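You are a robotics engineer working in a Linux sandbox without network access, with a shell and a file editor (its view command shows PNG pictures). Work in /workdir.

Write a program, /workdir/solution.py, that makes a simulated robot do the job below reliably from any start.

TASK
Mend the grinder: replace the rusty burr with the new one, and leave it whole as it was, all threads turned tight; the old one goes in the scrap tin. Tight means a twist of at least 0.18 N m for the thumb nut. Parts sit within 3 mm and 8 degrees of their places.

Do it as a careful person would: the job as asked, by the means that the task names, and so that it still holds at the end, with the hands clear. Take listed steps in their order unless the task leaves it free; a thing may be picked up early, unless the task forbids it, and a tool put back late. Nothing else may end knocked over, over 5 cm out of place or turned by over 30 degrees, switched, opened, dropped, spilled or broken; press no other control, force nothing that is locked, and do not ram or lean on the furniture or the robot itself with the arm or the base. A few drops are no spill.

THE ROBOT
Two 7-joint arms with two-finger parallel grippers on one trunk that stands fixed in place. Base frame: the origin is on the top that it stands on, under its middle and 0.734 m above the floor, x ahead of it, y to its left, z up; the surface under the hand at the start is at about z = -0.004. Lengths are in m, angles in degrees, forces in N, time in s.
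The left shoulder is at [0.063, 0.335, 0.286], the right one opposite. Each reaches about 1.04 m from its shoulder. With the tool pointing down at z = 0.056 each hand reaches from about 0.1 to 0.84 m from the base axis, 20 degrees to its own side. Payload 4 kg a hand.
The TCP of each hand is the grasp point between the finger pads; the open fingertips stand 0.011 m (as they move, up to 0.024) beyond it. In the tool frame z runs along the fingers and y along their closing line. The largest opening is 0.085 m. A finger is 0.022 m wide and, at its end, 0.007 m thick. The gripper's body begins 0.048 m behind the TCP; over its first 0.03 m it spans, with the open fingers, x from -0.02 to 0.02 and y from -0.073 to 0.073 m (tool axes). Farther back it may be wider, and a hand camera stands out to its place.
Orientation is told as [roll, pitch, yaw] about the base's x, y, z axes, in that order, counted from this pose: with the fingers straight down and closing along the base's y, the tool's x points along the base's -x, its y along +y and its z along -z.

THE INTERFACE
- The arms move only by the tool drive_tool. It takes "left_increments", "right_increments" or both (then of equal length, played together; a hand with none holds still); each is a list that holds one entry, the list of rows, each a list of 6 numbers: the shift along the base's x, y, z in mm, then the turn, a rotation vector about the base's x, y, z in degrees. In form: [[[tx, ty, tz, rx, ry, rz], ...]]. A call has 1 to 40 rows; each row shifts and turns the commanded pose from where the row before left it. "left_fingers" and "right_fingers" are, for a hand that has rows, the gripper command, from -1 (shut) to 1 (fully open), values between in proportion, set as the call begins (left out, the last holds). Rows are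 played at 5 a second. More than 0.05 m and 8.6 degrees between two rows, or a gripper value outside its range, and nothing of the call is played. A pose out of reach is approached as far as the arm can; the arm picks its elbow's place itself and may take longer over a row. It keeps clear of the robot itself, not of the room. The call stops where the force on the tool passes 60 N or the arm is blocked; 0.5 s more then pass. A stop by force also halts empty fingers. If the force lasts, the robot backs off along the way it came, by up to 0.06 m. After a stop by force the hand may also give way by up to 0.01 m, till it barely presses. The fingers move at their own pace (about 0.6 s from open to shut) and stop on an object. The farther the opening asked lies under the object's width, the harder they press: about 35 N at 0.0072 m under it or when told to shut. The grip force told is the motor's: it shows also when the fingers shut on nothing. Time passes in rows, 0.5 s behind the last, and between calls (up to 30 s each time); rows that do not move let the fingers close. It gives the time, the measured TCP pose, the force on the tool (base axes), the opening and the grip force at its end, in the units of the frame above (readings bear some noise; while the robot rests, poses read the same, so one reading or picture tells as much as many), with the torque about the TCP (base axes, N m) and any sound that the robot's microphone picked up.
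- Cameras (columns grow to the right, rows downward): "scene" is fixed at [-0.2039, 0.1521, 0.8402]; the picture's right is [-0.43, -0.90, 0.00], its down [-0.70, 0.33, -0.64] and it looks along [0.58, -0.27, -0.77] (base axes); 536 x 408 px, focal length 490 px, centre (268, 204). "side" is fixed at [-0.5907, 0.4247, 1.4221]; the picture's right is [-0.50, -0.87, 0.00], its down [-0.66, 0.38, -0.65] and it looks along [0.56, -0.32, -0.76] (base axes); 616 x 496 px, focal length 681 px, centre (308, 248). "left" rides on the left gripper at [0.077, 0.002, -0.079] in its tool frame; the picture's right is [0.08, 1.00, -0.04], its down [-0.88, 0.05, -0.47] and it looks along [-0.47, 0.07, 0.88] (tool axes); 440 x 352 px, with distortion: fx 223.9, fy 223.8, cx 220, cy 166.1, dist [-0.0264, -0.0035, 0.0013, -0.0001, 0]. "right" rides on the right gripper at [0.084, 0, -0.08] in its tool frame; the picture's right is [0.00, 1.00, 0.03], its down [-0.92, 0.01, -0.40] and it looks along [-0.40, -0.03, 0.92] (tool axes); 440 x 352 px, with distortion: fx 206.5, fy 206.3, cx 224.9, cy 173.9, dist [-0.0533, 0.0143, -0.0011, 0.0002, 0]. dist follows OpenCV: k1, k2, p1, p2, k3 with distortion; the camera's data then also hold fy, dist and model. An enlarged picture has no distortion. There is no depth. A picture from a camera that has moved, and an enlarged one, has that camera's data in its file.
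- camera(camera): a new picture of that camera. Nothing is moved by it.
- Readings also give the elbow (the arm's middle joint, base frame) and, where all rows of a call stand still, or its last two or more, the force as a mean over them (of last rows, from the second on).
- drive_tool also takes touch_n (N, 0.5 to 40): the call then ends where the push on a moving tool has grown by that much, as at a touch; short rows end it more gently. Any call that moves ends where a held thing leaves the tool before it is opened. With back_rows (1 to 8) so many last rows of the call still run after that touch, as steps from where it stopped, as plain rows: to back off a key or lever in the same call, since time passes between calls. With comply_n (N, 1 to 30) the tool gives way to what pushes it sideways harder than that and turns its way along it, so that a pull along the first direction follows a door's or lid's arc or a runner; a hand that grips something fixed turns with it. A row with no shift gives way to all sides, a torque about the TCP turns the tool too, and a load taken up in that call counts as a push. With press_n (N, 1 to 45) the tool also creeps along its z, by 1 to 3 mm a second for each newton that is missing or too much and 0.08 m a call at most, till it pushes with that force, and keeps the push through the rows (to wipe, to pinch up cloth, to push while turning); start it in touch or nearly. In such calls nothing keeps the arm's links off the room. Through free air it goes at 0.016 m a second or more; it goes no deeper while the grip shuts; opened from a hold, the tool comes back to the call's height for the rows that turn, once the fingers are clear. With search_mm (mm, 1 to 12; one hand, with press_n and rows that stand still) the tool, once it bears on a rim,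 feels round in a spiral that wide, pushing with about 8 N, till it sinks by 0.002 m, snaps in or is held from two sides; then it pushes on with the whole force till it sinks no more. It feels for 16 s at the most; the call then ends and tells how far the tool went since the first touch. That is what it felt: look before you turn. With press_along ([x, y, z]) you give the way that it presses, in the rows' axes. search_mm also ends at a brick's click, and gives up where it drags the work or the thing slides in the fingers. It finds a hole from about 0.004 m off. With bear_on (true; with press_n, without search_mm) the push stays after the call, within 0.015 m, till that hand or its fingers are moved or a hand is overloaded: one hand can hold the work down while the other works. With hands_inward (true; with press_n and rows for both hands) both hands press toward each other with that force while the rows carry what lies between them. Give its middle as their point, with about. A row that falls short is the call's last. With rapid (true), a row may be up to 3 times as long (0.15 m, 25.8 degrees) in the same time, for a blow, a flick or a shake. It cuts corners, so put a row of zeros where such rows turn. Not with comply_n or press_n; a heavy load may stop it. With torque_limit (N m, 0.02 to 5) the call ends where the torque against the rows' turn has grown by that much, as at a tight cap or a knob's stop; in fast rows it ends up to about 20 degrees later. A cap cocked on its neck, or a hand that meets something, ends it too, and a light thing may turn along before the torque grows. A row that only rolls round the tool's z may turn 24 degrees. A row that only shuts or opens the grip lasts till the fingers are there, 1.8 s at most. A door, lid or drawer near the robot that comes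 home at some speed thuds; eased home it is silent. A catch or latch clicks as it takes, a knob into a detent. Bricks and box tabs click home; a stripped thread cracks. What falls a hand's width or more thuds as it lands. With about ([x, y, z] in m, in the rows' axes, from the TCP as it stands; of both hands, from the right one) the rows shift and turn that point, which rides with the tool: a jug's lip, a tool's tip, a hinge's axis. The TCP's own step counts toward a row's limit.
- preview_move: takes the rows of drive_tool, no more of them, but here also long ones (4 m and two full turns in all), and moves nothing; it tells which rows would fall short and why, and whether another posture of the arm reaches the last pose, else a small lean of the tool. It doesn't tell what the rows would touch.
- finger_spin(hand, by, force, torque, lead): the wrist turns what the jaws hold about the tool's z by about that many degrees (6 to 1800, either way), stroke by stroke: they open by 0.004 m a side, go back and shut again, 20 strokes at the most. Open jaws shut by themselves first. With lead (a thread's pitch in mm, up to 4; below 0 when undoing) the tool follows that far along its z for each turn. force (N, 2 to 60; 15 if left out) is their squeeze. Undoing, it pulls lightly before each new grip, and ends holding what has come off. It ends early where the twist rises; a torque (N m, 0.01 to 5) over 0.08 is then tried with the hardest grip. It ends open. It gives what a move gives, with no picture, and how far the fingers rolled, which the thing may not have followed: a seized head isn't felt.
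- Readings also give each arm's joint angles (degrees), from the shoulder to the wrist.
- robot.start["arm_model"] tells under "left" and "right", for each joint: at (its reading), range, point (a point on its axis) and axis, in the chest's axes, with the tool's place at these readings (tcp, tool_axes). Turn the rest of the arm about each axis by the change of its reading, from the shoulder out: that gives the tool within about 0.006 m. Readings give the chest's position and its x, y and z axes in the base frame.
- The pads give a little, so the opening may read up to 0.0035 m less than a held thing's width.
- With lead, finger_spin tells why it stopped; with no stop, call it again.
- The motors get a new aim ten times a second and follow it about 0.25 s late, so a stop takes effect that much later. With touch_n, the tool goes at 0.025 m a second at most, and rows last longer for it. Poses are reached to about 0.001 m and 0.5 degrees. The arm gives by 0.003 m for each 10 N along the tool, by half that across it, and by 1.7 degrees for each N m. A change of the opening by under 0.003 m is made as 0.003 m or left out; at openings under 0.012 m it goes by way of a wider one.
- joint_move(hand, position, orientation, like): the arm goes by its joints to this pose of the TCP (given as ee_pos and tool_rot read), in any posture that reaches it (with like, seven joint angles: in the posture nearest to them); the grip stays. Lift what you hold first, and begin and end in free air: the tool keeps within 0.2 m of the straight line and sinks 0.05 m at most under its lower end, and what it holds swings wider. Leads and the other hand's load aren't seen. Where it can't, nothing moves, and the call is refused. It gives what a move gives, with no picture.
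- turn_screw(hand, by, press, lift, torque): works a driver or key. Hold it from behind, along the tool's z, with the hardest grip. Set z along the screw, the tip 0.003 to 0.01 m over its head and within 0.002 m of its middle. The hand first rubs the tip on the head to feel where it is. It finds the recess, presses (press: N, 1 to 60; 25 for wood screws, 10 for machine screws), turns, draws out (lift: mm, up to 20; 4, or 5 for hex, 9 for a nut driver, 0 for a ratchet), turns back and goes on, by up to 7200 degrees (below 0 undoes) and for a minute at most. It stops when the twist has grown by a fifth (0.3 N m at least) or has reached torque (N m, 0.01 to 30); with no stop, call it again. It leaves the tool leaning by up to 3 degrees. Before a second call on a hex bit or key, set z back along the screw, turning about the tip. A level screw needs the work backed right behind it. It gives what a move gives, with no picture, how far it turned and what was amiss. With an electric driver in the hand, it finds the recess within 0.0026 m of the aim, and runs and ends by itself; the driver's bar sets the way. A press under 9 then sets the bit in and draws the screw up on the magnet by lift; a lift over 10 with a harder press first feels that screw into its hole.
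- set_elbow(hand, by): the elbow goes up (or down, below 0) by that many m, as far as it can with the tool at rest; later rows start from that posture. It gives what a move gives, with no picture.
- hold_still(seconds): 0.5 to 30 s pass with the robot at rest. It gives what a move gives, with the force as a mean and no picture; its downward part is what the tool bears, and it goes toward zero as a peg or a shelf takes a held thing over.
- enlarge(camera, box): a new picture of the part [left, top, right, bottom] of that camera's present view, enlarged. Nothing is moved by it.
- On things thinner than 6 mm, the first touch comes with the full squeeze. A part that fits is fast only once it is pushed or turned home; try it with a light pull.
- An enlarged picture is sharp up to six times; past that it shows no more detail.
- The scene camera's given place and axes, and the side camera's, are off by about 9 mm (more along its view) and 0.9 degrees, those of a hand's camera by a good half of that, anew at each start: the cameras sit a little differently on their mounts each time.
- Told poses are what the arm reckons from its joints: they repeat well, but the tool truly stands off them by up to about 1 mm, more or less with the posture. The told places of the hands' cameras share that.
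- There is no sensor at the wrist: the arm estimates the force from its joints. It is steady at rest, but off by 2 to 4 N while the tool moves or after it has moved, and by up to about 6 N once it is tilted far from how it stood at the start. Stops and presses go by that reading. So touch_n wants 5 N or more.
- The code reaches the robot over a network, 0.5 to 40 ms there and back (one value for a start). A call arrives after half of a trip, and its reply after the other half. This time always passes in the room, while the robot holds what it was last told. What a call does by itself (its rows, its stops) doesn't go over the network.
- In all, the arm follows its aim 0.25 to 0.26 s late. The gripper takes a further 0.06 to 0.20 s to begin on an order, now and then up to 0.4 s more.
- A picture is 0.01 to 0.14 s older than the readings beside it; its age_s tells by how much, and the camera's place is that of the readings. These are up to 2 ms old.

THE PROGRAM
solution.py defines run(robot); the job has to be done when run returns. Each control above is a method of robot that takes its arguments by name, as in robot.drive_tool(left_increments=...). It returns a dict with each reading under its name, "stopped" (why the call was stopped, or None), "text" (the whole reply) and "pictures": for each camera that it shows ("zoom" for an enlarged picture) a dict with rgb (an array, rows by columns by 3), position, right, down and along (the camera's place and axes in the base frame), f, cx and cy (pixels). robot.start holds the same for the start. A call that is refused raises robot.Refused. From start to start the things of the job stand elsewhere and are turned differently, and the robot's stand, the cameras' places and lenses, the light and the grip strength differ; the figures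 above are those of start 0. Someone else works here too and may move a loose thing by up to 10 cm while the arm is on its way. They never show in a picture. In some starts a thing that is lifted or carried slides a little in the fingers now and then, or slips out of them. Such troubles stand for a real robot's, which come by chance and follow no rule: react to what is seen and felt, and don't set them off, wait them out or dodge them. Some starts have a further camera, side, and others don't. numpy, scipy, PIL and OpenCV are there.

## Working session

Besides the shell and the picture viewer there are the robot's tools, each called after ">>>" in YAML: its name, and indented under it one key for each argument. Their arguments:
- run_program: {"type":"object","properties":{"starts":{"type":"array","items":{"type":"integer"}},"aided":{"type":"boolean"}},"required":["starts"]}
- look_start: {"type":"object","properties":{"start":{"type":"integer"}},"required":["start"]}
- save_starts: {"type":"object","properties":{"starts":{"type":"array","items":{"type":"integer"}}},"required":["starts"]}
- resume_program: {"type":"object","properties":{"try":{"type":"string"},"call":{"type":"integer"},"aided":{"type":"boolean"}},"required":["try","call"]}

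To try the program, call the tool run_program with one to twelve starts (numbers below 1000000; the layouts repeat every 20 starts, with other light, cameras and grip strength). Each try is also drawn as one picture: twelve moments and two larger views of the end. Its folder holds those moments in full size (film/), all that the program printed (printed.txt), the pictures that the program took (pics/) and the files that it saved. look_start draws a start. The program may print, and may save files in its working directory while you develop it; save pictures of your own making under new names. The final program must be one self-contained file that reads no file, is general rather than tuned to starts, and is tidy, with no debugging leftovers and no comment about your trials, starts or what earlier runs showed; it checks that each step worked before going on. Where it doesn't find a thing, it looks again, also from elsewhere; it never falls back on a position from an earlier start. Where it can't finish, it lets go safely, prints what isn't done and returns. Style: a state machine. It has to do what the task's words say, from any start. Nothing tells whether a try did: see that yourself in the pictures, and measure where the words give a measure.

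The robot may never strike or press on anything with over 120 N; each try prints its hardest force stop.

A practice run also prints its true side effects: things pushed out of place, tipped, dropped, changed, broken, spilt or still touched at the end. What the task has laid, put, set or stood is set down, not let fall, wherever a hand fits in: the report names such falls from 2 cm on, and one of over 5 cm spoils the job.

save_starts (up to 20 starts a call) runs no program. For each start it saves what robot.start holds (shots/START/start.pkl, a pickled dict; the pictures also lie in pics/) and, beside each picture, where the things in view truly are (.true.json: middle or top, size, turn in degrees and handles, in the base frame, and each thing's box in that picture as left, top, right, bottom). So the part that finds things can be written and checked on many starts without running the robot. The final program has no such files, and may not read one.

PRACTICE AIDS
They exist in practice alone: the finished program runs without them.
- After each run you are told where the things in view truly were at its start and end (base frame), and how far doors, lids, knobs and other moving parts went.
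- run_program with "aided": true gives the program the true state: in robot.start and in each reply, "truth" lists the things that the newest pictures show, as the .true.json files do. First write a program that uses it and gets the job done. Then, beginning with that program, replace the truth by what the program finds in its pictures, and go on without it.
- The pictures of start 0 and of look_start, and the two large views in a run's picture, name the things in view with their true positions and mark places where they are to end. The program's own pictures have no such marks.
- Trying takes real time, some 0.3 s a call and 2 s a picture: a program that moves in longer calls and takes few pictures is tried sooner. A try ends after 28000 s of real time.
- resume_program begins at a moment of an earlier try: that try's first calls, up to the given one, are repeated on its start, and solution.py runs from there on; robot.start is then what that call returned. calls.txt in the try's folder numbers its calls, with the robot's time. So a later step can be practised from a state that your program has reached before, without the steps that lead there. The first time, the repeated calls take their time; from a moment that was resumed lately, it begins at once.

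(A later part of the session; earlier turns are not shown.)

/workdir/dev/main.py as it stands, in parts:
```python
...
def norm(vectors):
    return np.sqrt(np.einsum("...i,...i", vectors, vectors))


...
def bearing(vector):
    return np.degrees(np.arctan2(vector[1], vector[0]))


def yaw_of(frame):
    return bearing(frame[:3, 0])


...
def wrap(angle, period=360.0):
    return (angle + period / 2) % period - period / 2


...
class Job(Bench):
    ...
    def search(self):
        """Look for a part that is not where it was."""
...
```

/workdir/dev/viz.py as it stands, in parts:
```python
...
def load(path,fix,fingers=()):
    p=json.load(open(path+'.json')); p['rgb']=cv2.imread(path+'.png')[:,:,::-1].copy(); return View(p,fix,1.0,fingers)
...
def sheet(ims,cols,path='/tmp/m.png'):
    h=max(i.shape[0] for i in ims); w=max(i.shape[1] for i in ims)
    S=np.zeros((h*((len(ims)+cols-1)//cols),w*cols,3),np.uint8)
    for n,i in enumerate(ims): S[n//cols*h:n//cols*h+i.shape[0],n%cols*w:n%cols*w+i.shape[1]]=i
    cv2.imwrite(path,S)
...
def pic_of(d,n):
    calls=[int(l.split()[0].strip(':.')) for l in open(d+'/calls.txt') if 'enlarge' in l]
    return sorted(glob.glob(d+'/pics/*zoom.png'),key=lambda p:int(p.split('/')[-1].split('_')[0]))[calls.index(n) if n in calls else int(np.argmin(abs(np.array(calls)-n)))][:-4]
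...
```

```bash
cd /workdir; cat src/60_states.py; cat dev/hooks.py; cat dev/build.py
```

```text
# ---------------------------------------------------------------- the state machine

TIGHT = 0.18  # N m


class Job(Bench):
    """Each state is a method that returns the next one.  steps lists the parts and where they have to go."""

    def __init__(self, robot):
        super().__init__(robot)
        self.steps = [(self.nut, "table"), (self.crank, "table"), (self.hopper, "table"), (self.old, "tin"),
                      (self.new, "grinder"), (self.hopper, "grinder"), (self.crank, "grinder"), (self.nut, "grinder")]
        self.setbacks = self.effort = 0

    def run(self):
        state = self.start
        while state:
            try:
                state = state()
            except (Trouble, ValueError, self.robot.Refused) as trouble:
                print("Setback:", trouble)
                self.setbacks += 1
                state = self.recover
            self.effort += 1
            if state and (self.setbacks > 10 or self.effort > 90):
                state = self.give_up

    @property
    def part(self):
        return self.steps[0][0]

    @property
    def goal(self):
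        return self.steps[0][1]

    def start(self):
        for _ in range(2):
            self.arm, self.idle = self.idle, self.arm
            self.arm.jaws(0.085)
            self.park()
        return self.survey

    def survey(self):
        """Look over the table, and find the leaflet and the tin."""
        for arm in self.tour(LOOKOUTS[self.setbacks % 2]):
            self.views += arm.look_round()
            arm.white[:] = white_of([view for view in self.views if view.white is arm.white])
        self.backdrop = np.mean([palette(view.colours) for view in self.views], 0)
        leaflet, self.tin = find_leaflet(self.views, self.table), find_tin(self.views, self.table)
        self.known[1:] = [body for body in (leaflet, self.tin) if body]
        if not self.tin:
            raise Trouble("the scrap tin is not to be seen")
        return self.measure

    def measure(self):
        """Measure the grinder closely, and with it the table's height and the hand's camera; find the new burr."""
        for hopper in self.candidates(self.views, self.hopper, self.table + self.hopper.seat, (0.95, 1, 1.05)):
            self.stand_grinder(hopper)
            self.use_better(lambda arm: self.best_grasp(arm, self.hopper, "table")[1], 0.9)
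            if self.calibrate(hopper, sized=False):
                break
        else:
            raise Trouble("the grinder is not to be seen")
        self.stand_grinder(hopper)
        self.table = self.base.at[2]
        cranks = [self.crank.moved(upright(self.crank.at, yaw)) for yaw in span(180, 2)]
        self.crank.frame = self.arm.look(self.nut, 0.085).best_of(cranks, MM, [self.nut, self.hopper]).frame
        self.known += self.grinder()
        for part in (self.crank, self.hopper):
            if not self.sight_part(part, 0.002):
                raise Trouble(f"the {part.name} is not to be seen")
            part.seat_yaw = yaw_of(part.frame)
        self.stand_grinder(hopper)
        burrs = self.candidates(self.views, self.new, self.table)
        self.new.frame, self.new.place = (burrs[0].frame, "table") if burrs else (self.tin.frame, "lost")
        if burrs:
            sharpest = max(self.views, key=lambda view: view.match(self.new, np.zeros((1, 3)), MM)[0])
            self.new.learn_colours(sharpest, self.new.frame)
        self.known.append(self.new)
        return self.approach

    def approach(self):
        """Bring the better placed hand over the next part, and see just where that is."""
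        part = self.part
        if part.place == "lost":
            return self.search
        self.use_better(lambda arm: self.best_grasp(arm, part, self.goal)[1], 0.3)
        if not self.arm.calibrated and not any(map(self.calibrate, self.landmarks())):
            part.place = part.place if part.place == "grinder" else "lost"
            raise Trouble(f"the {self.arm.side} hand's camera could not be checked")
        self.grasp, merit = self.best_grasp(self.arm, part, self.goal)
        if merit <= 0:
            return self.postpone
        if part is self.nut and part.place == "grinder":
            self.stroke = self.best_stroke()
            self.grasp = part.grasp(self.stroke[0] - yaw_of(part.frame))
        self.arm.jaws(self.grasp.opening)
        self.travel(shifted(part.frame @ self.grasp.tool, Z * self.hover(part)))
        if part.place != "grinder":
            return self.grip if self.sight_part(part, 0.018) else self.search
        self.sight_grinder()
        self.sight_part(part)
        return self.grip

    def search(self):
        """Look for a part that is not where it was."""
        part = self.part
        part.place = "lost"
        if self.find_on_shaft(part):
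            return self.approach
        far = np.inf if part is self.new else 0.3 + 0.06 * self.setbacks
        return self.next_step if self.find_loose(part, far) else self.postpone

    def postpone(self):
        """A part cannot be seen or reached: take the next one off first, as it may lie in or under that."""
        part, covers = self.part, (self.crank, self.hopper)
        if part.place == "grinder":
            raise Trouble(f"the {part.name} is out of reach")
        part.place = "lost"
        if len(self.steps) == 1 and norm((part.at - self.base.at)[:2]) < 0.06:
            self.steps[:0] = [(other, "table") for other in (part, *covers)] + [(c, "grinder") for c in covers[::-1]]
        if self.goal == "grinder" or self.steps[1][0].place != "grinder":
            self.setbacks += 1
            raise Trouble(f"the {part.name} cannot be seen or reached")
        self.steps[:2] = self.steps[1], self.steps[0]
        return self.approach

    def grip(self):
        arm, part = self.arm, self.part
        if part.place == "grinder" and part is not self.nut:
            raised = self.over_seat(part) * (self.over_seat(part) > 0.005)
            part.frame = upright(self.seat(part)[:3, 3] + Z * raised, yaw_of(part.frame))
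        goal = part.frame @ self.grasp.tool
        arm.move(shifted(goal, Z * (arm.tool - goal)[2, 3]))
        if arm.feel(goal, 0.03, 9):
            if (arm.tool - goal)[2, 3] > 0.004:
                arm.snags += [goal] * (part.place != "grinder")
                raise Trouble(f"the fingers met something on their way to the {part.name}")
            arm.rise(MM)
        self.close()
        self.tried.clear()
        self.grasp.tool = inverse(part.frame) @ arm.tool
        if part is self.nut and part.place == "grinder":
            return self.unscrew
        part.place = "hand"
        return self.lift

    def close(self):
        self.arm.jaws(0)
        if self.arm.opening < 0.002 or abs(self.arm.opening - self.grasp.width) > 0.003 and not self.grasp.rough:
            raise Trouble(f"the fingers missed the {self.part.name}")

    def unscrew(self):
        """Turn the nut off stroke by stroke, till it follows a light pull."""
        arm, (low, high) = self.arm, self.stroke
        turns = max(0, self.over_seat(self.nut) / THREAD_PITCH)
        start = shifted(arm.aim, -Z * THREAD_PITCH * turns)
        while turns < 16:
            arm.roll(high - low, THREAD_PITCH * (high - low) / 360)
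            turns += (high - low) / 360
            arm.jaws(self.grasp.opening)
            arm.roll(low - high)
            goal = shifted(start, Z * THREAD_PITCH * min(turns, 6))
            arm.move(goal)
            self.close()
            if turns > 6.3:
                arm.feel(shifted(goal, Z * 0.005), MM)
                if (arm.tool - goal)[2, 3] > 0.0025:
                    self.nut.place = "hand"
                    return self.lift
        raise Trouble("the thumb nut does not come off")

    def lift(self):
        """Raise the part straight up, clear of the shaft if it is on it."""
        part = self.part.moved(self.held_frame)
        on_shaft = norm((part.at - self.base.at)[:2]) < 0.03
        height = self.base.top + 0.015 if on_shaft else self.floor(part.middle)[1] + 0.04
        self.arm.rise(max(height - part.bottom, 0), touch_n=10)
        if not self.holding():
            raise Trouble(f"the {self.part.name} left the fingers")
        stands = not self.part.fallen and not self.grasp.rough
        sits_well = stands and self.sight_in_hand() and self.setbacks % 3 < 2
        return self.mount if self.goal == "grinder" and sits_well else self.set_down

    def set_down(self):
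        """Stand the part in the tin, or else on the table."""
        arm, part, place = self.arm, self.part, "table"
        if self.goal == "tin":
            frame, merit = self.best_put(self.tin.at, "tin")
            if merit > 0:
                self.stand_off(shifted(frame @ self.grasp.tool, Z * 0.08), 0.07)
                looks = itertools.chain([[arm.look(self.tin, 0.06)]], self.prowl(self.tin))
                if not any(map(self.sight_tin, looks)):
                    raise Trouble("the scrap tin is not to be seen")
                frame, merit = self.best_put(self.tin.at + Z * TIN_FLOOR, "tin")
                place = "tin" if merit > 0 else "table"
        if place == "table":
            frame = self.free_spot(shared=self.goal != "table")
        self.travel(shifted(frame @ self.grasp.tool, Z * 0.045))
        self.sight_in_hand()
        goal = frame @ self.grasp.tool
        touched = arm.feel(shifted(goal, Z * 0.012), 0.03, 9) or arm.feel(shifted(goal, -Z * 0.015))
        if not touched or not self.holding():
            raise Trouble(f"the {part.name} did not come down on the {place}")
        if (arm.tool - goal)[2, 3] > 0.012 + 0.02 * self.grasp.rough + 0.004 * self.setbacks:
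            self.known += [part.moved(frame)] * (place == "table")
            raise Trouble(f"something is in the {part.name}'s way")
        self.let_go(place)
        return self.check

    def let_go(self, place):
        arm, part, frame = self.arm, self.part, self.held_frame
        if tilt_of(frame) < 30:
            frame = upright(frame[:3, 3], yaw_of(frame))
        part.place, part.frame = place, frame
        if place != "grinder":
            part.frame = shifted(frame, Z * (self.floor(part.middle)[1] - part.bottom))
        if abs(arm.aim[2, 1]) > 0.3:  # the lower finger needs room to open
            arm.rise(0.006)
        arm.jaws(self.grasp.opening)
        clear = arm.aim @ self.grasp.retreat
        arm.go(straight(arm.aim, clear, 0.015) + straight(clear, shifted(clear, Z * self.hover(part)), 0.015))

    def mount(self):
        """Lower the part over the shaft, down to its seat."""
        arm, part = self.arm, self.part
        if part is self.nut:
            self.stroke = self.best_stroke()
            part.seat_yaw = self.stroke[1] - heading(self.grasp.tool)
        elif not part.period:
            part.seat_yaw = yaw_of(self.best_put(self.seat(part)[:3, 3], "grinder")[0])

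        def over(height):
            return shifted(self.seat(part), Z * height) @ self.grasp.tool

        if self.access(arm, part, "grinder", [over(0)], self.grasp.opening)[0] <= 0:
            return self.set_down
        clear = self.clearing(part)
        self.stand_off(over(clear + 0.025), 0.04)
        self.sight_grinder()
        arm.move(over(clear + 0.025))
        arm.move(over(clear + 0.012))
        if not self.sight_in_hand():
            return self.set_down
        arm.move(over(clear + 0.004), 0.005)
        goal = over(-0.005)
        for attempt in range(6):
            arm.feel(goal, 0.003)
            if not self.holding():
                raise Trouble(f"the {part.name} left the fingers")
            if self.over_seat(part) < {self.nut: 0.009, self.crank: 0.005}.get(part, 0.0035):
                break
            if attempt % 2:
                arm.drive(REST, press_n=8, search_mm=3, press_along=[0, 0, -1])
                goal = shifted(goal, (arm.tool - goal)[:3, 3] * [0.8, 0.8, 0])
            else:
                arm.move(shifted(goal, Z * ((arm.tool - goal)[2, 3] + 0.003)))
        else:
            raise Trouble(f"the {part.name} does not go down the shaft")
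        if part is self.nut:
            return self.start_thread
        self.let_go("grinder")
        return self.check

    def start_thread(self):
        """Give the nut its first stroke, about its own axis, before letting go of it."""
        arm, nut, (low, high) = self.arm, self.nut, self.stroke
        nut.frame, pressed = upright(self.held_frame[:3, 3]), shifted(arm.aim, -Z * MM)
        stopped = arm.follow([turned(pressed, -Z * angle, nut.at) for angle in np.arange(0, high - low, 8)])
        nut.place = "grinder"
        if stopped:
            raise Trouble(stopped)
        arm.jaws(self.grasp.opening)
        arm.move(nut.frame @ nut.grasp(low).tool)
        return self.screw_on

    def screw_on(self):
        """Turn the nut down with a light grip, stroke by stroke, till it is seen to go no lower."""
        arm, nut, (low, high) = self.arm, self.nut, self.stroke
        feed, heights = THREAD_PITCH * (high - low) / 360, []
        recent = int(1.2 * THREAD_PITCH / feed) + 1
        while len(heights) * feed < 0.012:
            arm.roll((high - heading(arm.aim) + 30) % 360 - 30)
            if not self.sight_part(nut, 0.002):
                raise Trouble("the thumb nut is not on the shaft")
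            heights.append(self.over_seat(nut))
            arm.move(upright(nut.at) @ nut.grasp(high).tool)
            if len(heights) > recent and heights[-1] < 0.002 and heights[-1 - recent] - heights[-1] < recent * feed / 2:
                return self.tighten
            if len(heights) * feed > 0.005 and min(heights) > max(heights[0] - 0.0015, 0.002):
                break
            arm.jaws(self.grasp.width - 0.004)
            arm.roll(low - high, -feed)
            arm.jaws(self.grasp.opening)
        raise Trouble("the thumb nut does not run down its thread")

    def tighten(self):
        """Twist the nut with the hardest grip.  The twist that it took is what goes when the fingers open."""
        arm, (low, high), twists = self.arm, self.stroke, [0.0]
        for _ in range(int(min(high - low, 120) / 8)):
            self.close()
            arm.roll(-8)
            loaded = arm.twist
            arm.jaws(self.grasp.opening)
            twists.append(loaded - arm.twist)
            if sorted(twists)[-2] > 1.4 * TIGHT:
                break
        if sorted(twists)[-2] < 1.1 * TIGHT:
            return self.screw_on
        arm.rise(HOVER)
        return self.check

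    def check(self):
        """See that the part is where it was put."""
        part = self.part
        if not self.sight_part(part, 0.006 if part.place == "grinder" else 0.012):
            return self.search
        if part.place == "tin" and not self.in_tin(part):
            part.place = "table"
        if part.place == "grinder":
            askew = part.period and abs(wrap(yaw_of(part.frame) - part.seat_yaw)) > 5
            if askew or self.over_seat(part) > 0.006:
                raise Trouble(f"the {part.name} does not sit in its place")
        return self.next_step

    def next_step(self):
        part = self.part
        if part.place == self.goal and (part.place == "tin" or not part.fallen):
            self.steps.pop(0)
            self.setbacks = self.effort = 0
        elif self.setbacks % 3 == 2:
            self.setbacks += 1
        return self.approach if self.steps else self.finish

    def recover(self):
        """After a setback: draw the hand clear, and take the step up again from where things are."""
        self.arm.drive(REST)
        if not self.steps:
            return None
        if self.new not in self.known:
            return self.start
        if self.holding():
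            return self.lift
        if self.held:
            self.part.frame = self.held_frame
        if self.held or self.setbacks % 3 == 0 and self.part.palettes:
            self.part.place = "lost"
        self.withdraw()
        return self.approach

    def withdraw(self):
        """Open the fingers, once they no longer pull on the shaft, and raise the hand."""
        arm = self.arm
        if 0.002 < arm.opening < 0.012:
            arm.feel(shifted(arm.aim, -Z * 0.12), 0.004, 7)
        arm.jaws(max(arm.opening, self.grasp.opening) if self.grasp else 0.085)
        arm.follow(straight(arm.aim, shifted(arm.aim, Z * np.clip(0.27 - arm.tool[2, 3], 0, 0.12)), 0.02))

    def finish(self):
        print("The grinder is mended.")
        self.travel(self.arm.home)

    def give_up(self):
        """Put down what is held, where it meets a support, and tell what is left."""
        print("Not done:", "; ".join(f"{part.name} to the {goal}" for part, goal in self.steps))
        with contextlib.suppress(Trouble, ValueError, self.robot.Refused):
            if self.holding():
                self.lift()
                self.travel(shifted(self.free_spot(shared=False) @ self.grasp.tool, Z * 0.045))
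        with contextlib.suppress(self.robot.Refused):
            if self.holding():
                self.arm.feel(shifted(self.arm.aim, Z * (self.table - self.arm.aim[2, 3])), 0.005)
            self.withdraw()


def run(robot):
    Job(robot).run()
# ======== development hooks (not part of the final program)
import time as _time, pickle as _pickle, traceback as _tb, os as _os
np.set_printoptions(precision=1, suppress=True, linewidth=250)
_LOG=open('log.txt','w'); _T={}; _K={}; _N=[0]; _t=[0.0]; _JOB=[None]
_os.makedirs('fits',exist_ok=True); _os.makedirs('state',exist_ok=True)
def _log(*a): print('%3d %5.0f'%(_N[0],_t[0]),*a,file=_LOG,flush=True)
class _Robot:
    def __init__(s,r): s.r=r; s.start=r.start; s.Refused=r.Refused; s.upd(r.start)
    def upd(s,o):
        for t in o.get('truth') or []: _T[t['name']]=dict(t,n=_N[0])
    def __getattr__(s,name):
        def call(**kw):
            _N[0]+=1
            try: o=getattr(s.r,name)(**kw)
            except s.Refused as e: _log('REFUSED',name,str(e)[:150]); raise
            s.upd(o); _t[0]=o.get('time',_t[0])
            if name not in ('enlarge','camera','preview_move'):
                h=kw.get('hand') or ('left' if 'left_increments' in kw else 'right')
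                extra=[x for x in o['text'].split('\n') if not x.startswith(('time','left_','right_','chest','left joints','right joints'))]
                opts={k:(round(v,2) if isinstance(v,float) else v) for k,v in kw.items() if 'increments' not in k and k not in('hand','like','position','orientation')}
                _log('   .',name[:5],h[0],len(kw.get(h+'_increments',[[]])[0]),opts or '',np.array(o[h+'_ee_pos'])*1000,o[h+'_tool_rot'],'F',o[h+'_contact_force'],'Mz',o[h+'_ft_torque'][2],'w %.1f'%(o[h+'_gripper_width']*1000),o[h+'_finger_force'],'q',np.array(o[h+'_joint angles']).astype(int),extra or '')
                if 'heard' in o['text']: _log('HEARD',extra)
            return o
        return call
_NAMES={id(NUT):['thumb nut'],id(CRANK):['grinder crank'],id(HOPPER):['brass hopper'],id(BURR):['burr','rusty burr'],id(BASE):['grinder base']}
_fit=View.fit
def _fit2(self,body,shifts,turns=(),others=()):
    import inspect
    share=_fit(self,body,shifts,turns,others); who=inspect.stack()[1].function
    if who=='calibrate': return share
    c=body.moved(pose()).corners(); mid=(c.min(0)+c.max(0))/2
    if body.shape is BASE: mid[2]=c.max(0)[2]/2
    mid=carry(body.frame,mid); names=_NAMES.get(id(body.shape),['?']); ts=[_T[n] for n in names if n in _T]; tr=''
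    if ts:
        t=min(ts,key=lambda t:norm(mid-t['centre'])); tr='ERR %s yaw %.0f tilt(true) %s%s'%((mid-t['centre'])*1000,wrap(yaw_of(body.frame)-t['yaw']),t['tilt'],'' if t['n']==_N[0] else ' stale')
        if body.shape is NUT: tr+=' nutyaw %s'%t['yaw']
    _log('fit',who,names[0],'%.2f'%share,body.at*1000,'yaw %.1f tilt %.1f'%(yaw_of(body.frame),tilt_of(body.frame)),tr)
    im=np.ascontiguousarray(self.rgb[:,:,::-1]).copy()
    P,_=body.edges(self.eye,[*others,*self.fingers])
    for u in self.project(P): cv2.circle(im,tuple(np.clip(np.round(u*16),-1e6,1e6).astype(int).tolist()),10,(0,255,0),-1,cv2.LINE_AA,4)
    cv2.putText(im,'%d %s %.2f'%(_N[0],who,share),(4,16),0,.5,(255,255,0),1); _K[_N[0]]=k=_K.get(_N[0],-1)+1; tag='%03d'%_N[0]+('_%d'%k if k else ''); cv2.imwrite('fits/%s.jpg'%tag,im)
    _pickle.dump(dict(frame=body.frame,scale=body.scale,name=names[0],fix=self.fix.copy(),tool=_JOB[0].arm.tool,opening=_JOB[0].arm.opening,who=who,truth=dict(_T)),open('fits/%s.pkl'%tag,'wb'))
    return share
View.fit=_fit2
_cal=calibrate
def calibrate(views,body,point,sized):
    w=_cal(views,body,point,sized); _log('CAL',len(views),'worst %.2f'%(w*1000),'fix',views[0].fix[:3]*1000,np.degrees(views[0].fix[3:]),'at',body.at*1000,'s %.4f'%body.scale); return w
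_SHAPES=dict(NUT=NUT,CRANK=CRANK,HOPPER=HOPPER,BURR=BURR,BASE=BASE,CASE=CASE,TIN=TIN,LEAFLET=LEAFLET,STAND=STAND)
class _P(_pickle.Pickler):
    def persistent_id(s,o):
        if isinstance(o,_Robot): return 'robot'
        for k,v in _SHAPES.items():
            if o is v: return k
        if isinstance(o,type) and o.__name__ in ('Job','Crank','Limb','Grasp','Arm','Part','Body','View','Bar','Lathe'): return o.__name__
def _wrap_state(name):
    f=getattr(Job,name)
    def g(self,*a):
        if len(self.steps)!=_STEP[0]: _STEP[:]=len(self.steps),_N[0]
        if _N[0]-_STEP[1]>330+130*(_STEP[0] in (8,1)) and name!='give_up': self.setbacks=99
        _log('STATE',name,self.steps[0][0].name if self.steps else '',self.arm.side,'cpu %.0f'%_time.process_time())
        v,self.views=self.views,[]; _P(open('state/%03d_%s.pkl'%(_N[0],name),'wb')).dump(self); self.views=v
        try: return f(self,*a)
        except Exception as e: _log('TROUBLE',name,repr(e),[(x.name,x.lineno) for x in _tb.extract_tb(e.__traceback__)][1:]); raise
    setattr(Job,name,g)
for _n in 'start survey measure approach search grip unscrew lift set_down mount screw_on tighten check recover finish give_up postpone start_thread'.split():
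    if hasattr(Job,_n): _wrap_state(_n)
_MODE=open('/workdir/dev/mode.txt').read().split(); _rng=np.random.default_rng(); _dropped=set()
_travel=Bench.travel
_WHEN=[m for m in _MODE if m.isdigit()]
for _m in _MODE:
    if _m.startswith('pick'): _WHEN=list(_rng.choice(_WHEN,int(_m[4:]),replace=False))
class _Cap(BaseException): pass
_STEP=[8,0]
def _travel2(self,goal):
    if 'drop' in _MODE and self.held and len(self.steps) not in _dropped and str(len(self.steps)) in _WHEN:
        _dropped.add(len(self.steps)); arm=self.arm; path=arm.route(goal,self.obstacles(),self.load())
        if 'low' in _MODE:
            f=self.free_spot(False); g=shifted(f@self.grasp.tool,Z*.06); _travel(self,g)
            ax=g[:3,0] if self.held is self.crank else g[:3,1]; a=_rng.uniform(50,62)*(1 if self.held.pitch==0 else -1)
            arm.follow(straight(arm.aim,turned(g,ax*a,g[:3,3])))
        else:
            arm.follow(path[:_rng.integers(1,min(len(path),12))]); arm.follow(straight(arm.aim,turned(arm.aim,np.r_[_rng.normal(size=2)*7,0],arm.aim[:3,3])))
        arm.jaws(.06); arm.jaws(0); raise Trouble('TEST DROP')
    _travel(self,goal)
Bench.travel=_travel2
_next=Job.next_step
def _next2(self):
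    s=_next(self)
    return None if 'end%d'%len(self.steps) in _MODE else s
Job.next_step=_next2
def run(robot):
    r=_Robot(robot); t0=_time.time(); res='/workdir/dev/resume.txt'
    if 'arm_model' not in robot.start or robot.start.get('time',1)>0.5:
        path=open(res).read().strip()
        class U(_pickle.Unpickler):
            def persistent_load(s,k): return r if k=='robot' else globals()[k]
        job=U(open(path,'rb')).load(); n,name=_os.path.basename(path)[:-4].split('_',1); _N[0]=int(n); job.start=getattr(job,name); job.known[0]=Limb(STAND,pose()); job.visited=[]; job.setbacks=job.effort=0
    else: job=Job(r)
    _JOB[0]=job
    if 'start' in job.__dict__:
        first=job.__dict__.pop('start'); Job.start=lambda self:first
    import builtins; globals()["print"]=lambda *a,**k: builtins.print(*a,**k) if k or a[0]!="Setback:" else None
    job.run(); _log('END real %.0f'%(_time.time()-t0))
import glob,sys
src='\n\n'.join(open(f).read() for f in sorted(glob.glob('/workdir/src/*.py')))
open('/workdir/dev/main.py','w').write(src)
if len(sys.argv)>1:
    extra='' if sys.argv[1]=='final' else '\n\n'+open('/workdir/dev/'+sys.argv[1]).read()
    open('/workdir/solution.py','w').write(src+extra)
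```

```bash
cd /workdir/dev; cat slips.py; echo; python slips.py 2>&1 | tail -40; ls ../runs* 2>/dev/null | tail -5; ls ..; cat flow.py lg.sh why.py why2.py viz.py
```

```text
import glob,re,pickle,sys,numpy as np
np.set_printoptions(precision=0,suppress=True)
N={'thumb nut':'thumb nut','crank':'grinder crank','hopper':'brass hopper','rusty burr':'rusty burr','new burr':'burr'}
for d in sorted(glob.glob('/workdir/runs/%s_start*'%sys.argv[1])):
    try: L=open(d+'/log.txt').read().split('\n')
    except: continue
    if any('TEST DROP' in l for l in L): continue
    part=None;prev=None;cur=None;held=False
    for l in L:
        w=l.split()
        if 'STATE' in l:
            part=' '.join(w[4:-3]); st=w[3]
            if st=='lift': held=True
            if st in('check','approach'): held=False
        m=re.search(r'drive \w (\d+) .*?\[([-\d. ]+)\].* w ([\d.]+)',l)
        if m:
            prev,cur=cur,(np.array(m.group(2).split(),float),float(m.group(3)))
            if held and prev and prev[1]>10 and cur[1]<prev[1]-5:
                n=int(w[0]); held=False; T=None
                for f in sorted(glob.glob(d+'/fits/*.pkl'),key=lambda f:int(re.search(r'fits/(\d+)',f).group(1))):
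                    if int(re.search(r'fits/(\d+)',f).group(1))>n:
                        t=pickle.load(open(f,'rb'))['truth'].get(N[part])
                        if t and t['n']>n: T=t;break
                r=re.search(r'row (\d+)',l)
                print(d.split('/')[-1],n,part,st,'row',r and r.group(1),'/',m.group(1),prev[0],'->',cur[0],'rests',T and (np.array(T['centre'])*1000,T['tilt']))

Traceback (most recent call last):
  File "/workdir/dev/slips.py", line 4, in <module>
    for d in sorted(glob.glob('/workdir/runs/%s_start*'%sys.argv[1])):
                                                        ~~~~~~~~^^^
IndexError: list index out of range
029_start70
029_start71
029_start72
029_start76
029_start77
dev
pics
runs
shots
solution.py
src
src_v1
src_v2
src_v3
start0
tools
import glob,sys,re
for d in sorted(glob.glob('/workdir/runs/%s*'%sys.argv[1])):
    o=[];last=None;n=0
    for l in open(d+'/log.txt'):
        w=l.split()
        if 'STATE' in l:
            part=' '.join(w[4:-3])
            if part!=last: o.append('\n  '+part.upper()); last=part; n=0
            if w[3] in('search','postpone','give_up','finish') or (w[3] in ('set_down','mount','tighten')): n+=1; o.append(w[3][:4]+w[0]) if n<14 else 0
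        elif 'TROUBLE' in l and n<14:
            m=re.search(r"(\w+)\(['\"](.*?)['\"]\) \[",l); t=(m.group(2) if m else l[20:]); t=re.sub(r'stopped in row \d+ \(\w+ hand\): ','',t); o.append('!%s:%s<%s>'%(w[0],w[3][:4],t[:22] if 'held thing' in t or 'force on' in t else t[:48]))
    print(d.split('/')[-1],l.split()[1]+'s',' '.join(o))
#!/bin/bash
awk -v a=$2 -v b=$3 '$1>=a && $1<=b' /workdir/runs/$1/log.txt | sed -E "s/ +/ /g; s/\[ /[/g; s/ \]/]/g; s/,//g; s/ q \[[^]]*\]//; s/stopped in //; s/\((left|right) hand\): //; s/the force on the tool changed.*/TOUCH/; s/'//g; s/(left|right)_fingers/f/; s/\. drive//" | cut -c1-${4:-150}
from viz import *
for a in sys.argv[1:]:
    run,n=a.split(':'); j=job_at('/workdir/runs/%s/state/%03d_postpone.pkl'%(run,int(n))); p=j.part
    print(run,p.name,p.place,p.middle,'tilt %.0f axis %.0f'%(tilt_of(p.frame),bearing(p.frame[:3,2])))
    G=list(p.turn_overs(j.floor(p.middle)[1])) if p.fallen else [(1,p.grasp(y)) for y in p.yaws]
    print(' ',len(G),'grasps')
    if not G: continue
    T=np.array([p.frame@g.tool for _,g in G])
    for _ in range(2):
        arm=j.arm; ease=arm.posture(T)[2]; obs=j.obstacles(p)
        R=np.array([[arm.room(t[None],g.opening,[b])[0] for b in obs] for t,(_,g) in zip(T,G)])
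        m=np.minimum(ease/25,(R.min(1)-.003)/.03); 
        for k in np.argsort(-m)[:1]: print('  ',arm.side,'merit %.2f'%m[k],'job says %.2f'%j.best_grasp(arm,p,j.goal)[1],'ease %.0f'%ease[k],'room %.0f'%(R[k].min()*1000),bname(obs[R[k].argmin()]),'yaw %.0f'%heading(T[k]),'pitch %.0f'%np.degrees(np.arcsin(T[k][2,0])),'w',G[k][1].width,'| best ease %.0f best room %.0f'%(ease.max(),R.min(1).max()*1000))
        j.arm,j.idle=j.idle,j.arm; j.idle.bodies=lambda:[]
from viz import *
import time
for a in sys.argv[1:]:
    run,n,st=a.split(':'); j=job_at('/workdir/runs/%s/state/%03d_%s.pkl'%(run,int(n),st)); p=j.part
    print(run,p.name,p.place,p.middle,'tilt %.0f axis %.0f'%(tilt_of(p.frame),bearing(p.frame[:3,2])))
    for arm in (j.arm,j.idle):
        t0=time.time(); g,m=j.best_grasp(arm,p,j.goal)
        if g is None: print('  ',arm.side,None,'%.0fs'%(time.time()-t0)); continue
        T=p.frame@g.tool; print('  ',arm.side,'merit %.4f'%m,'rough',g.rough,carry(g.tool,Z*PAD)*1000,'yaw %.0f'%heading(T),'pitch %.0f'%np.degrees(np.arcsin(T[2,0])),'w %.3f'%g.width,'rest %.0f'%tilt_of(g.rest),'room %.0f'%(1000*arm.room(T[None],g.opening,[b for b in j.known if b is not p])[0]),'%.0fs'%(time.time()-t0))
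import sys; sys.path.insert(0,'/workdir/dev')
from main import *
import json,pickle,glob
np.set_printoptions(precision=2,suppress=True,linewidth=200)
def load(path,fix,fingers=()):
    p=json.load(open(path+'.json')); p['rgb']=cv2.imread(path+'.png')[:,:,::-1].copy(); return View(p,fix,1.0,fingers)
def overlay(view,bodies,others=(),k=2,label=None):
    im=cv2.resize(np.ascontiguousarray(view.rgb[:,:,::-1]),None,fx=k,fy=k,interpolation=cv2.INTER_CUBIC)
    for b in bodies:
        P,_=b.edges(view.eye,[o for o in [*bodies,*others,*view.fingers] if o is not b])
        for u in (view.project(P)+.5)*k-.5: cv2.circle(im,tuple(np.clip(np.round(u*16),-1e6,1e6).astype(int).tolist()),14,(0,255,0),-1,cv2.LINE_AA,4)
    if label: cv2.putText(im,label,(4,18),0,0.55,(255,255,0),2)
    return im
def sheet(ims,cols,path='/tmp/m.png'):
    h=max(i.shape[0] for i in ims); w=max(i.shape[1] for i in ims)
    S=np.zeros((h*((len(ims)+cols-1)//cols),w*cols,3),np.uint8)
    for n,i in enumerate(ims): S[n//cols*h:n//cols*h+i.shape[0],n%cols*w:n%cols*w+i.shape[1]]=i
    cv2.imwrite(path,S)
import main as _m
def job_at(path):
    class U(pickle.Unpickler):
        def persistent_load(s,k): return None if k=='robot' else getattr(_m,k)
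    return U(open(path,'rb')).load()
def pic_of(d,n):
    calls=[int(l.split()[0].strip(':.')) for l in open(d+'/calls.txt') if 'enlarge' in l]
    return sorted(glob.glob(d+'/pics/*zoom.png'),key=lambda p:int(p.split('/')[-1].split('_')[0]))[calls.index(n) if n in calls else int(np.argmin(abs(np.array(calls)-n)))][:-4]
SH={'thumb nut':'NUT','grinder crank':'CRANK','brass hopper':'HOPPER','burr':'BURR','grinder base':'BASE'}
def fit_at(run,n):
    d='/workdir/runs/'+run; r=pickle.load(open(d+'/fits/%03d.pkl'%n,'rb'))
    return load(pic_of(d,n),r['fix'],[Body(fingers(r['opening']),r['tool'])]),Body(getattr(_m,SH[r['name']]),r['frame'],r['scale']),r
Bar.pieces=cached_property(lambda s:[s.corners()]); Bar.pieces.__set_name__(Bar,"pieces")
def upd(j):
    j.visited=[]
    j.known[0]=Limb(STAND,pose())
    for p,q in zip(j.parts,grinder_parts()):
        for k,v in q.__dict__.items(): p.__dict__.setdefault(k,v)
        p.lies=q.lies; p.__class__=type(q)
    return j
def bname(b): return getattr(b,'name',None) or next((k for k in 'STAND LEAFLET TIN CASE BASE'.split() if getattr(_m,k) is b.shape),'idle')
```

```bash
cd /workdir/dev; python slips.py '0*' 2>&1 | cut -c1-170; python flow.py 029 | cut -c1-330
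```

```text
018_start0 91 thumb nut lift row 3 / 3 [202. -15. 208.] -> [202. -15. 223.] rests None
019_start0 198 hopper mount row 5 / 21 [362. 126. 118.] -> [362. 127. 278.] rests (array([362., 126.,  35.]), 0)
021_start0 169 new burr mount row 4 / 15 [255. 103.  84.] -> [211. 136. 127.] rests (array([229., 117.,  15.]), 0)
021_start0 205 hopper lift row 5 / 5 [361. 127.  78.] -> [362. 127. 118.] rests (array([364., 127.,  35.]), 0)
021_start0 237 crank mount row 14 / 23 [222. 227.  62.] -> [273. 131. 192.] rests (array([282., 174.,   8.]), 74)
021_start1 275 thumb nut screw_on row None / 1 [247.  26. 215.] -> [247.  26. 215.] rests (array([246.,  26., 195.]), 0)
021_start2 258 thumb nut screw_on row None / 1 [468.  16. 207.] -> [468.  16. 207.] rests (array([469.,  16., 189.]), 0)
021_start2 310 thumb nut screw_on row None / 1 [468.  15. 208.] -> [468.  16. 208.] rests (array([469.,  16., 189.]), 0)
021_start3 228 thumb nut screw_on row None / 1 [601.  42. 204.] -> [602.  43. 204.] rests (array([603.,  42., 185.]), 0)
021_start4 77 thumb nut set_down row 9 / 21 [439. -45. 214.] -> [349. -36. 199.] rests None
021_start5 302 thumb nut screw_on row None / 1 [ 56. 194. 201.] -> [ 56. 194. 201.] rests (array([ 55., 194., 183.]), 0)
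021_start5 379 thumb nut screw_on row None / 1 [ 54. 193. 201.] -> [ 54. 193. 201.] rests (array([ 55., 194., 183.]), 0)
021_start5 452 thumb nut screw_on row None / 1 [ 55. 194. 201.] -> [ 55. 194. 201.] rests (array([ 55., 194., 183.]), 0)
021_start5 531 thumb nut screw_on row None / 1 [ 56. 194. 201.] -> [ 56. 194. 201.] rests (array([ 55., 194., 183.]), 0)
021_start5 628 thumb nut screw_on row None / 1 [ 56. 194. 202.] -> [ 56. 194. 202.] rests (array([ 55., 194., 183.]), 0)
021_start5 711 thumb nut screw_on row None / 1 [ 55. 194. 201.] -> [ 55. 194. 201.] rests (array([ 55., 194., 183.]), 0)
021_start5 786 thumb nut screw_on row None / 1 [ 56. 194. 200.] -> [ 56. 194. 200.] rests (array([ 55., 194., 183.]), 0)
021_start5 849 thumb nut screw_on row None / 1 [ 56. 194. 202.] -> [ 55. 194. 202.] rests (array([ 55., 193., 183.]), 0)
021_start5 936 thumb nut screw_on row None / 1 [ 54. 193. 200.] -> [ 54. 193. 200.] rests (array([ 55., 194., 183.]), 0)
021_start7 112 hopper lift row 9 / 11 [488.   7. 164.] -> [489.   8. 275.] rests (array([487.,   8., 119.]), 0)
021_start7 227 thumb nut screw_on row None / 1 [488.   8. 205.] -> [488.   8. 205.] rests (array([488.,   8., 186.]), 0)
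022_start10 226 thumb nut screw_on row None / 1 [488.  53. 199.] -> [488.  54. 199.] rests (array([490.,  53., 180.]), 0)
022_start11 141 rusty burr lift row 5 / 11 [240. -34. 134.] -> [240. -34. 187.] rests (array([237., -38., 165.]), 0)
022_start11 181 new burr mount row 12 / 21 [182. 253.  87.] -> [250. 109. 297.] rests (array([250., 115.,  12.]), 107)
022_start8 115 hopper lift row 3 / 10 [ 349. -224.  160.] -> [ 348. -221.  187.] rests (array([ 350., -222.,  210.]), 1)
022_start9 130 rusty burr lift row 7 / 11 [478. 166. 134.] -> [478. 166. 225.] rests (array([483., 172., 102.]), 0)
022_start9 206 crank mount row 4 / 28 [521. -31.  62.] -> [521. -30. 194.] rests (array([503., -42.,  10.]), 0)
022_start9 285 thumb nut screw_on row None / 1 [484. 171. 212.] -> [483. 171. 211.] rests (array([483., 172., 192.]), 0)
025_start16 315 thumb nut screw_on row None / 1 [170. -83. 198.] -> [170. -83. 198.] rests (array([169., -83., 179.]), 0)
025_start17 317 thumb nut screw_on row None / 1 [210. -78. 211.] -> [210. -78. 212.] rests (array([210., -77., 192.]), 0)
025_start18 493 thumb nut screw_on row None / 1 [  53. -190.  192.] -> [  52. -190.  192.] rests (array([  54., -189.,  173.]), 0)
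025_start19 344 thumb nut screw_on row None / 1 [204. -18. 207.] -> [203. -18. 207.] rests (array([204., -18., 188.]), 0)
025_start25 403 thumb nut screw_on row None / 1 [ 56. 194. 201.] -> [ 56. 194. 201.] rests (array([ 55., 194., 183.]), 0)
025_start26 324 thumb nut screw_on row None / 1 [210. -26. 202.] -> [210. -26. 202.] rests (array([211., -26., 183.]), 0)
025_start28 167 rusty burr set_down row 16 / 24 [ 354. -216.  244.] -> [ 641. -148.  220.] rests (array([ 668., -185.,   10.]), 107)
025_start28 374 thumb nut screw_on row None / 1 [ 350. -221.  202.] -> [ 351. -222.  202.] rests (array([ 350., -223.,  182.]), 0)
025_start31 308 thumb nut screw_on row None / 1 [236. -40. 213.] -> [236. -39. 213.] rests (array([236., -39., 193.]), 0)
027_start40 333 thumb nut screw_on row None / 1 [201. -15. 201.] -> [201. -15. 201.] rests (array([202., -15., 183.]), 0)
027_start41 315 thumb nut screw_on row None / 1 [245.  26. 214.] -> [245.  26. 214.] rests (array([246.,  26., 195.]), 0)
027_start42 122 thumb nut set_down row 6 / 21 [468.  16. 228.] -> [348.  60. 213.] rests (array([376., 105.,   1.]), 0)
027_start42 166 hopper lift row 3 / 11 [469.  16. 164.] -> [469.  16. 189.] rests (array([469.,  16., 120.]), 0)
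027_start42 262 hopper lift row 5 / 5 [340. 323.  76.] -> [340. 323. 117.] rests (array([252., 379.,  29.]), 71)
027_start43 293 thumb nut lift row 2 / 5 [423.  41.  18.] -> [424.  41.  39.] rests (array([424.,  40.,   1.]), 0)
027_start43 332 thumb nut screw_on row None / 1 [603.  43. 204.] -> [603.  43. 204.] rests (array([603.,  42., 185.]), 0)
027_start44 286 thumb nut screw_on row None / 1 [438. -45. 193.] -> [439. -45. 193.] rests (array([440., -45., 173.]), 0)
027_start45 331 crank lift row 3 / 5 [255. 194.  22.] -> [254. 194.  56.] rests (array([273., 165.,   9.]), 0)
027_start45 399 thumb nut screw_on row None / 1 [ 54. 193. 201.] -> [ 55. 193. 201.] rests (array([ 55., 194., 183.]), 0)
027_start47 161 hopper lift row 4 / 11 [489.   7. 164.] -> [488.   7. 201.] rests (array([487.,   7., 119.]), 0)
027_start47 176 hopper lift row 4 / 11 [489.   6. 164.] -> [489.   7. 200.] rests (array([488.,   8., 119.]), 0)
027_start47 207 rusty burr lift row 6 / 11 [480.   9. 128.] -> [479.   9. 194.] rests (array([487.,   7.,  98.]), 0)
027_start47 334 thumb nut screw_on row None / 1 [487.   8. 205.] -> [487.   8. 205.] rests (array([487.,   7., 187.]), 0)
027_start49 282 thumb nut screw_on row None / 1 [483. 172. 211.] -> [483. 172. 211.] rests (array([483., 172., 192.]), 0)
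027_start50 269 thumb nut screw_on row None / 1 [489.  53. 199.] -> [489.  55. 199.] rests (array([490.,  54., 180.]), 0)
027_start52 240 crank mount row 9 / 24 [  27. -174.   64.] -> [  71. -164.  244.] rests (array([  50., -218.,    9.]), 90)
029_start64 1237s 
  THUMB NUT set_129 !133:set_<TEST DROP> sear136 post234 
  CRANK set_254 
  THUMB NUT sear261 post349 
  HOPPER set_358 
  THUMB NUT sear371 post450 
  RUSTY BURR set_459 
  THUMB NUT sear469 post554 !554:post<the thumb nut cannot be seen or reached> sear557 post640 !640:post<the thumb nut cannot be seen or reached> sear643 post728 !728:post<the thumb nut cannot be seen or reached> sear731 post818 !818:post<the thumb nut cannot be seen or reached> give818
029_start66 1330s 
  THUMB NUT set_134 
  CRANK set_150 !154:set_<TEST DROP> sear157 
  HOPPER set_182 
  RUSTY BURR set_201 
  NEW BURR moun249 
  HOPPER moun296 !300:moun<TEST DROP> sear303 !321:grip<the fingers met something on their way to the ho> !331:grip<the fingers met something on their way to the ho> sear334 post457 !457:post<the hopper cannot be seen or reached> sear460 post473 !473:post<the hopper cannot be seen or reached> sear476 post588 !588:post<the hopper
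029_start67 1208s 
  THUMB NUT set_134 
  CRANK set_150 !154:set_<TEST DROP> sear157 
  HOPPER set_183 
  RUSTY BURR set_199 
  NEW BURR moun217 !221:moun<TEST DROP> sear224 moun245 
  HOPPER moun268 
  CRANK set_314 sear333 !365:grip<the fingers missed the crank> moun376 
  THUMB NUT moun394 !398:moun<TEST DROP> sear401 !413:grip<the fingers met something on their way to the th> !421:grip<the fingers met something on their way to the th> sear424 post523 !523:post<the thumb nut cannot be seen or reached> sear526 !555:grip<the fingers met something on their way to the th> set_565 sear578 !588:appr<
029_start68 1506s 
  THUMB NUT !133:lift<the held thing left th> sear136 set_170 
  CRANK set_186 !190:set_<TEST DROP> sear193 !218:grip<the fingers met something on their way to the cr> sear225 post349 
  HOPPER set_374 
  CRANK sear385 
  RUSTY BURR !412:lift<the force on the tool > sear416 set_440 !444:set_<TEST DROP> sear447 set_481 
  NEW BURR !504:lift<the held thing left th> sear507 moun524 
  HOPPER moun551 
  CRANK moun586 !590:moun<TEST DROP> sear593 moun612 
  THUMB NUT set_630 moun645 tigh730 
   fini741
029_start69 1356s 
  THUMB NUT set_131 !135:set_<TEST DROP> sear138 post236 
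  CRANK set_247 
  THUMB NUT sear254 post357 
  HOPPER set_378 
  THUMB NUT sear385 post491 
  RUSTY BURR set_516 
  THUMB NUT sear528 post617 !617:post<the thumb nut cannot be seen or reached> sear620 post712 !712:post<the thumb nut cannot be seen or reached> sear715 post803 !803:post<the thumb nut cannot be seen or reached> sear806 post899 !899:post<the thumb nut cannot be seen or reached> give899
029_start70 1077s 
  THUMB NUT set_125 !129:set_<TEST DROP> sear132 set_149 set_171 !172:set_<the held thing left th> sear175 set_216 !217:set_<the held thing left th> sear220 set_244 
  CRANK set_272 
  HOPPER set_288 !292:set_<TEST DROP> sear295 set_313 
  RUSTY BURR set_329 
  NEW BURR sear351 moun368 
  HOPPER moun386 
  CRANK moun404 !408:moun<TEST DROP> sear411 moun430 
  THUMB NUT moun448 tigh539 
   fini559
029_start71 2593s 
  THUMB NUT set_118 !122:set_<TEST DROP> sear125 set_150 set_170 
  CRANK set_196 !200:set_<TEST DROP> sear203 post387 
  HOPPER set_407 
  CRANK sear414 post556 
  RUSTY BURR set_580 
  CRANK sear592 post722 !722:post<the crank cannot be seen or reached> sear725 post896 !896:post<the crank cannot be seen or reached> sear899 sear934 give1013
029_start72 1323s 
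  THUMB NUT set_123 
  CRANK set_139 
  HOPPER set_156 !160:set_<TEST DROP> sear163 post260 
  RUSTY BURR !279:appr<the hand did not follow> set_301 
  HOPPER sear313 post409 !409:post<the hopper cannot be seen or reached> sear412 sear465 post570 !570:post<the hopper cannot be seen or reached> sear573 set_634 give648
029_start76 2723s 
  THUMB NUT set_129 
  CRANK set_145 !149:set_<TEST DROP> sear152 post286 
  HOPPER set_296 
  CRANK sear303 post433 
  RUSTY BURR set_457 !461:set_<TEST DROP> sear464 set_486 
  CRANK sear496 
  NEW BURR moun532 
  HOPPER !559:grip<the fingers missed the hopper> sear565 moun581 
  CRANK sear594 post697 !697:post<the crank cannot be seen or reached> sear700 sear718 post879 !879:post<the crank cannot be seen or reached> sear882 post1042 !1042:post<the crank cannot be seen or reached> give1042
029_start77 358s 
  THUMB NUT set_124 !128:set_<TEST DROP> sear131 set_145 !145:set_<there is no clear way for the hand> set_147 !147:set_<there is no clear way for the hand> set_149 !149:set_<there is no clear way for the hand> set_151 !151:set_<there is no clear way for the hand> set_153 !153:set_<there is no clear way for the hand> set_155 !15
```

```bash
cd /workdir/dev; cat > inhop.py <<'E'
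from viz import *
import re
# all fits of the hopper where the nut (truth) lies within the hopper
ims=[]
for d in sorted(glob.glob('/workdir/runs/0[12]*')):
    seen=[]
    for f in sorted(glob.glob(d+'/fits/*.pkl'),key=lambda f:int(re.search(r'fits/(\d+)',f).group(1))):
        if '_' in f.split('/')[-1]: continue
        try: r=pickle.load(open(f,'rb'))
        except: continue
        T=r.get('truth',{})
        if 'thumb nut' in T and 'brass hopper' in T and r['name']=='brass hopper':
            a,b=T['thumb nut'],T['brass hopper']; v=np.array(a['centre'])-b['centre']
            n=int(re.search(r'fits/(\d+)',f).group(1))
            if norm(v[:2])<.04 and v[2]<.03 and a['n']==n:
                key=tuple(np.round(v*300))
                if key not in seen:
                    seen.append(key); print(d.split('/')[-1],n,v*1000,'r %.1f'%(norm(v[:2])*1000),'tilt',a['tilt'],'hop z %.0f'%(b['centre'][2]*1000), 'bearing rel spokes %.0f'%wrap(bearing(v)-yaw_of(r['frame'])-30,120))
                    im=cv2.imread(pic_of(d,n)+'.png'); cv2.putText(im,d[-11:]+' %d'%n,(4,16),0,.5,(255,255,0),1); ims.append(im)
sheet(ims[:12],4)
E
python inhop.py
```

```text
023_start14 277 [ 13. -36. -80.] r 38.3 tilt 0 hop z 86 bearing rel spokes 22
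023_start14 282 [ 12. -37. -83.] r 38.9 tilt 0 hop z 89 bearing rel spokes 21
023_start14 298 [ 28. -10. -29.] r 29.7 tilt 0 hop z 35 bearing rel spokes -57
023_start14 331 [ 34.  -5. -26.] r 34.4 tilt 0 hop z 32 bearing rel spokes 45
028_start54 404 [ -9. -18.   3.] r 20.1 tilt 64 hop z 119 bearing rel spokes 9
028_start55 283 [ 6. 18.  2.] r 19.0 tilt 123 hop z 116 bearing rel spokes 12
028_start55 408 [  4.   8. -44.] r 8.9 tilt 110 hop z 232 bearing rel spokes 3
029_start64 248 [-6. 20. 11.] r 20.9 tilt 24 hop z 111 bearing rel spokes 14
029_start64 366 [-11. -18.  11.] r 21.1 tilt 24 hop z 74 bearing rel spokes 13
029_start69 241 [-11. -26.  21.] r 28.2 tilt 0 hop z 124 bearing rel spokes 59
029_start69 380 [ 14. -25.  20.] r 28.7 tilt 2 hop z 80 bearing rel spokes -60
```

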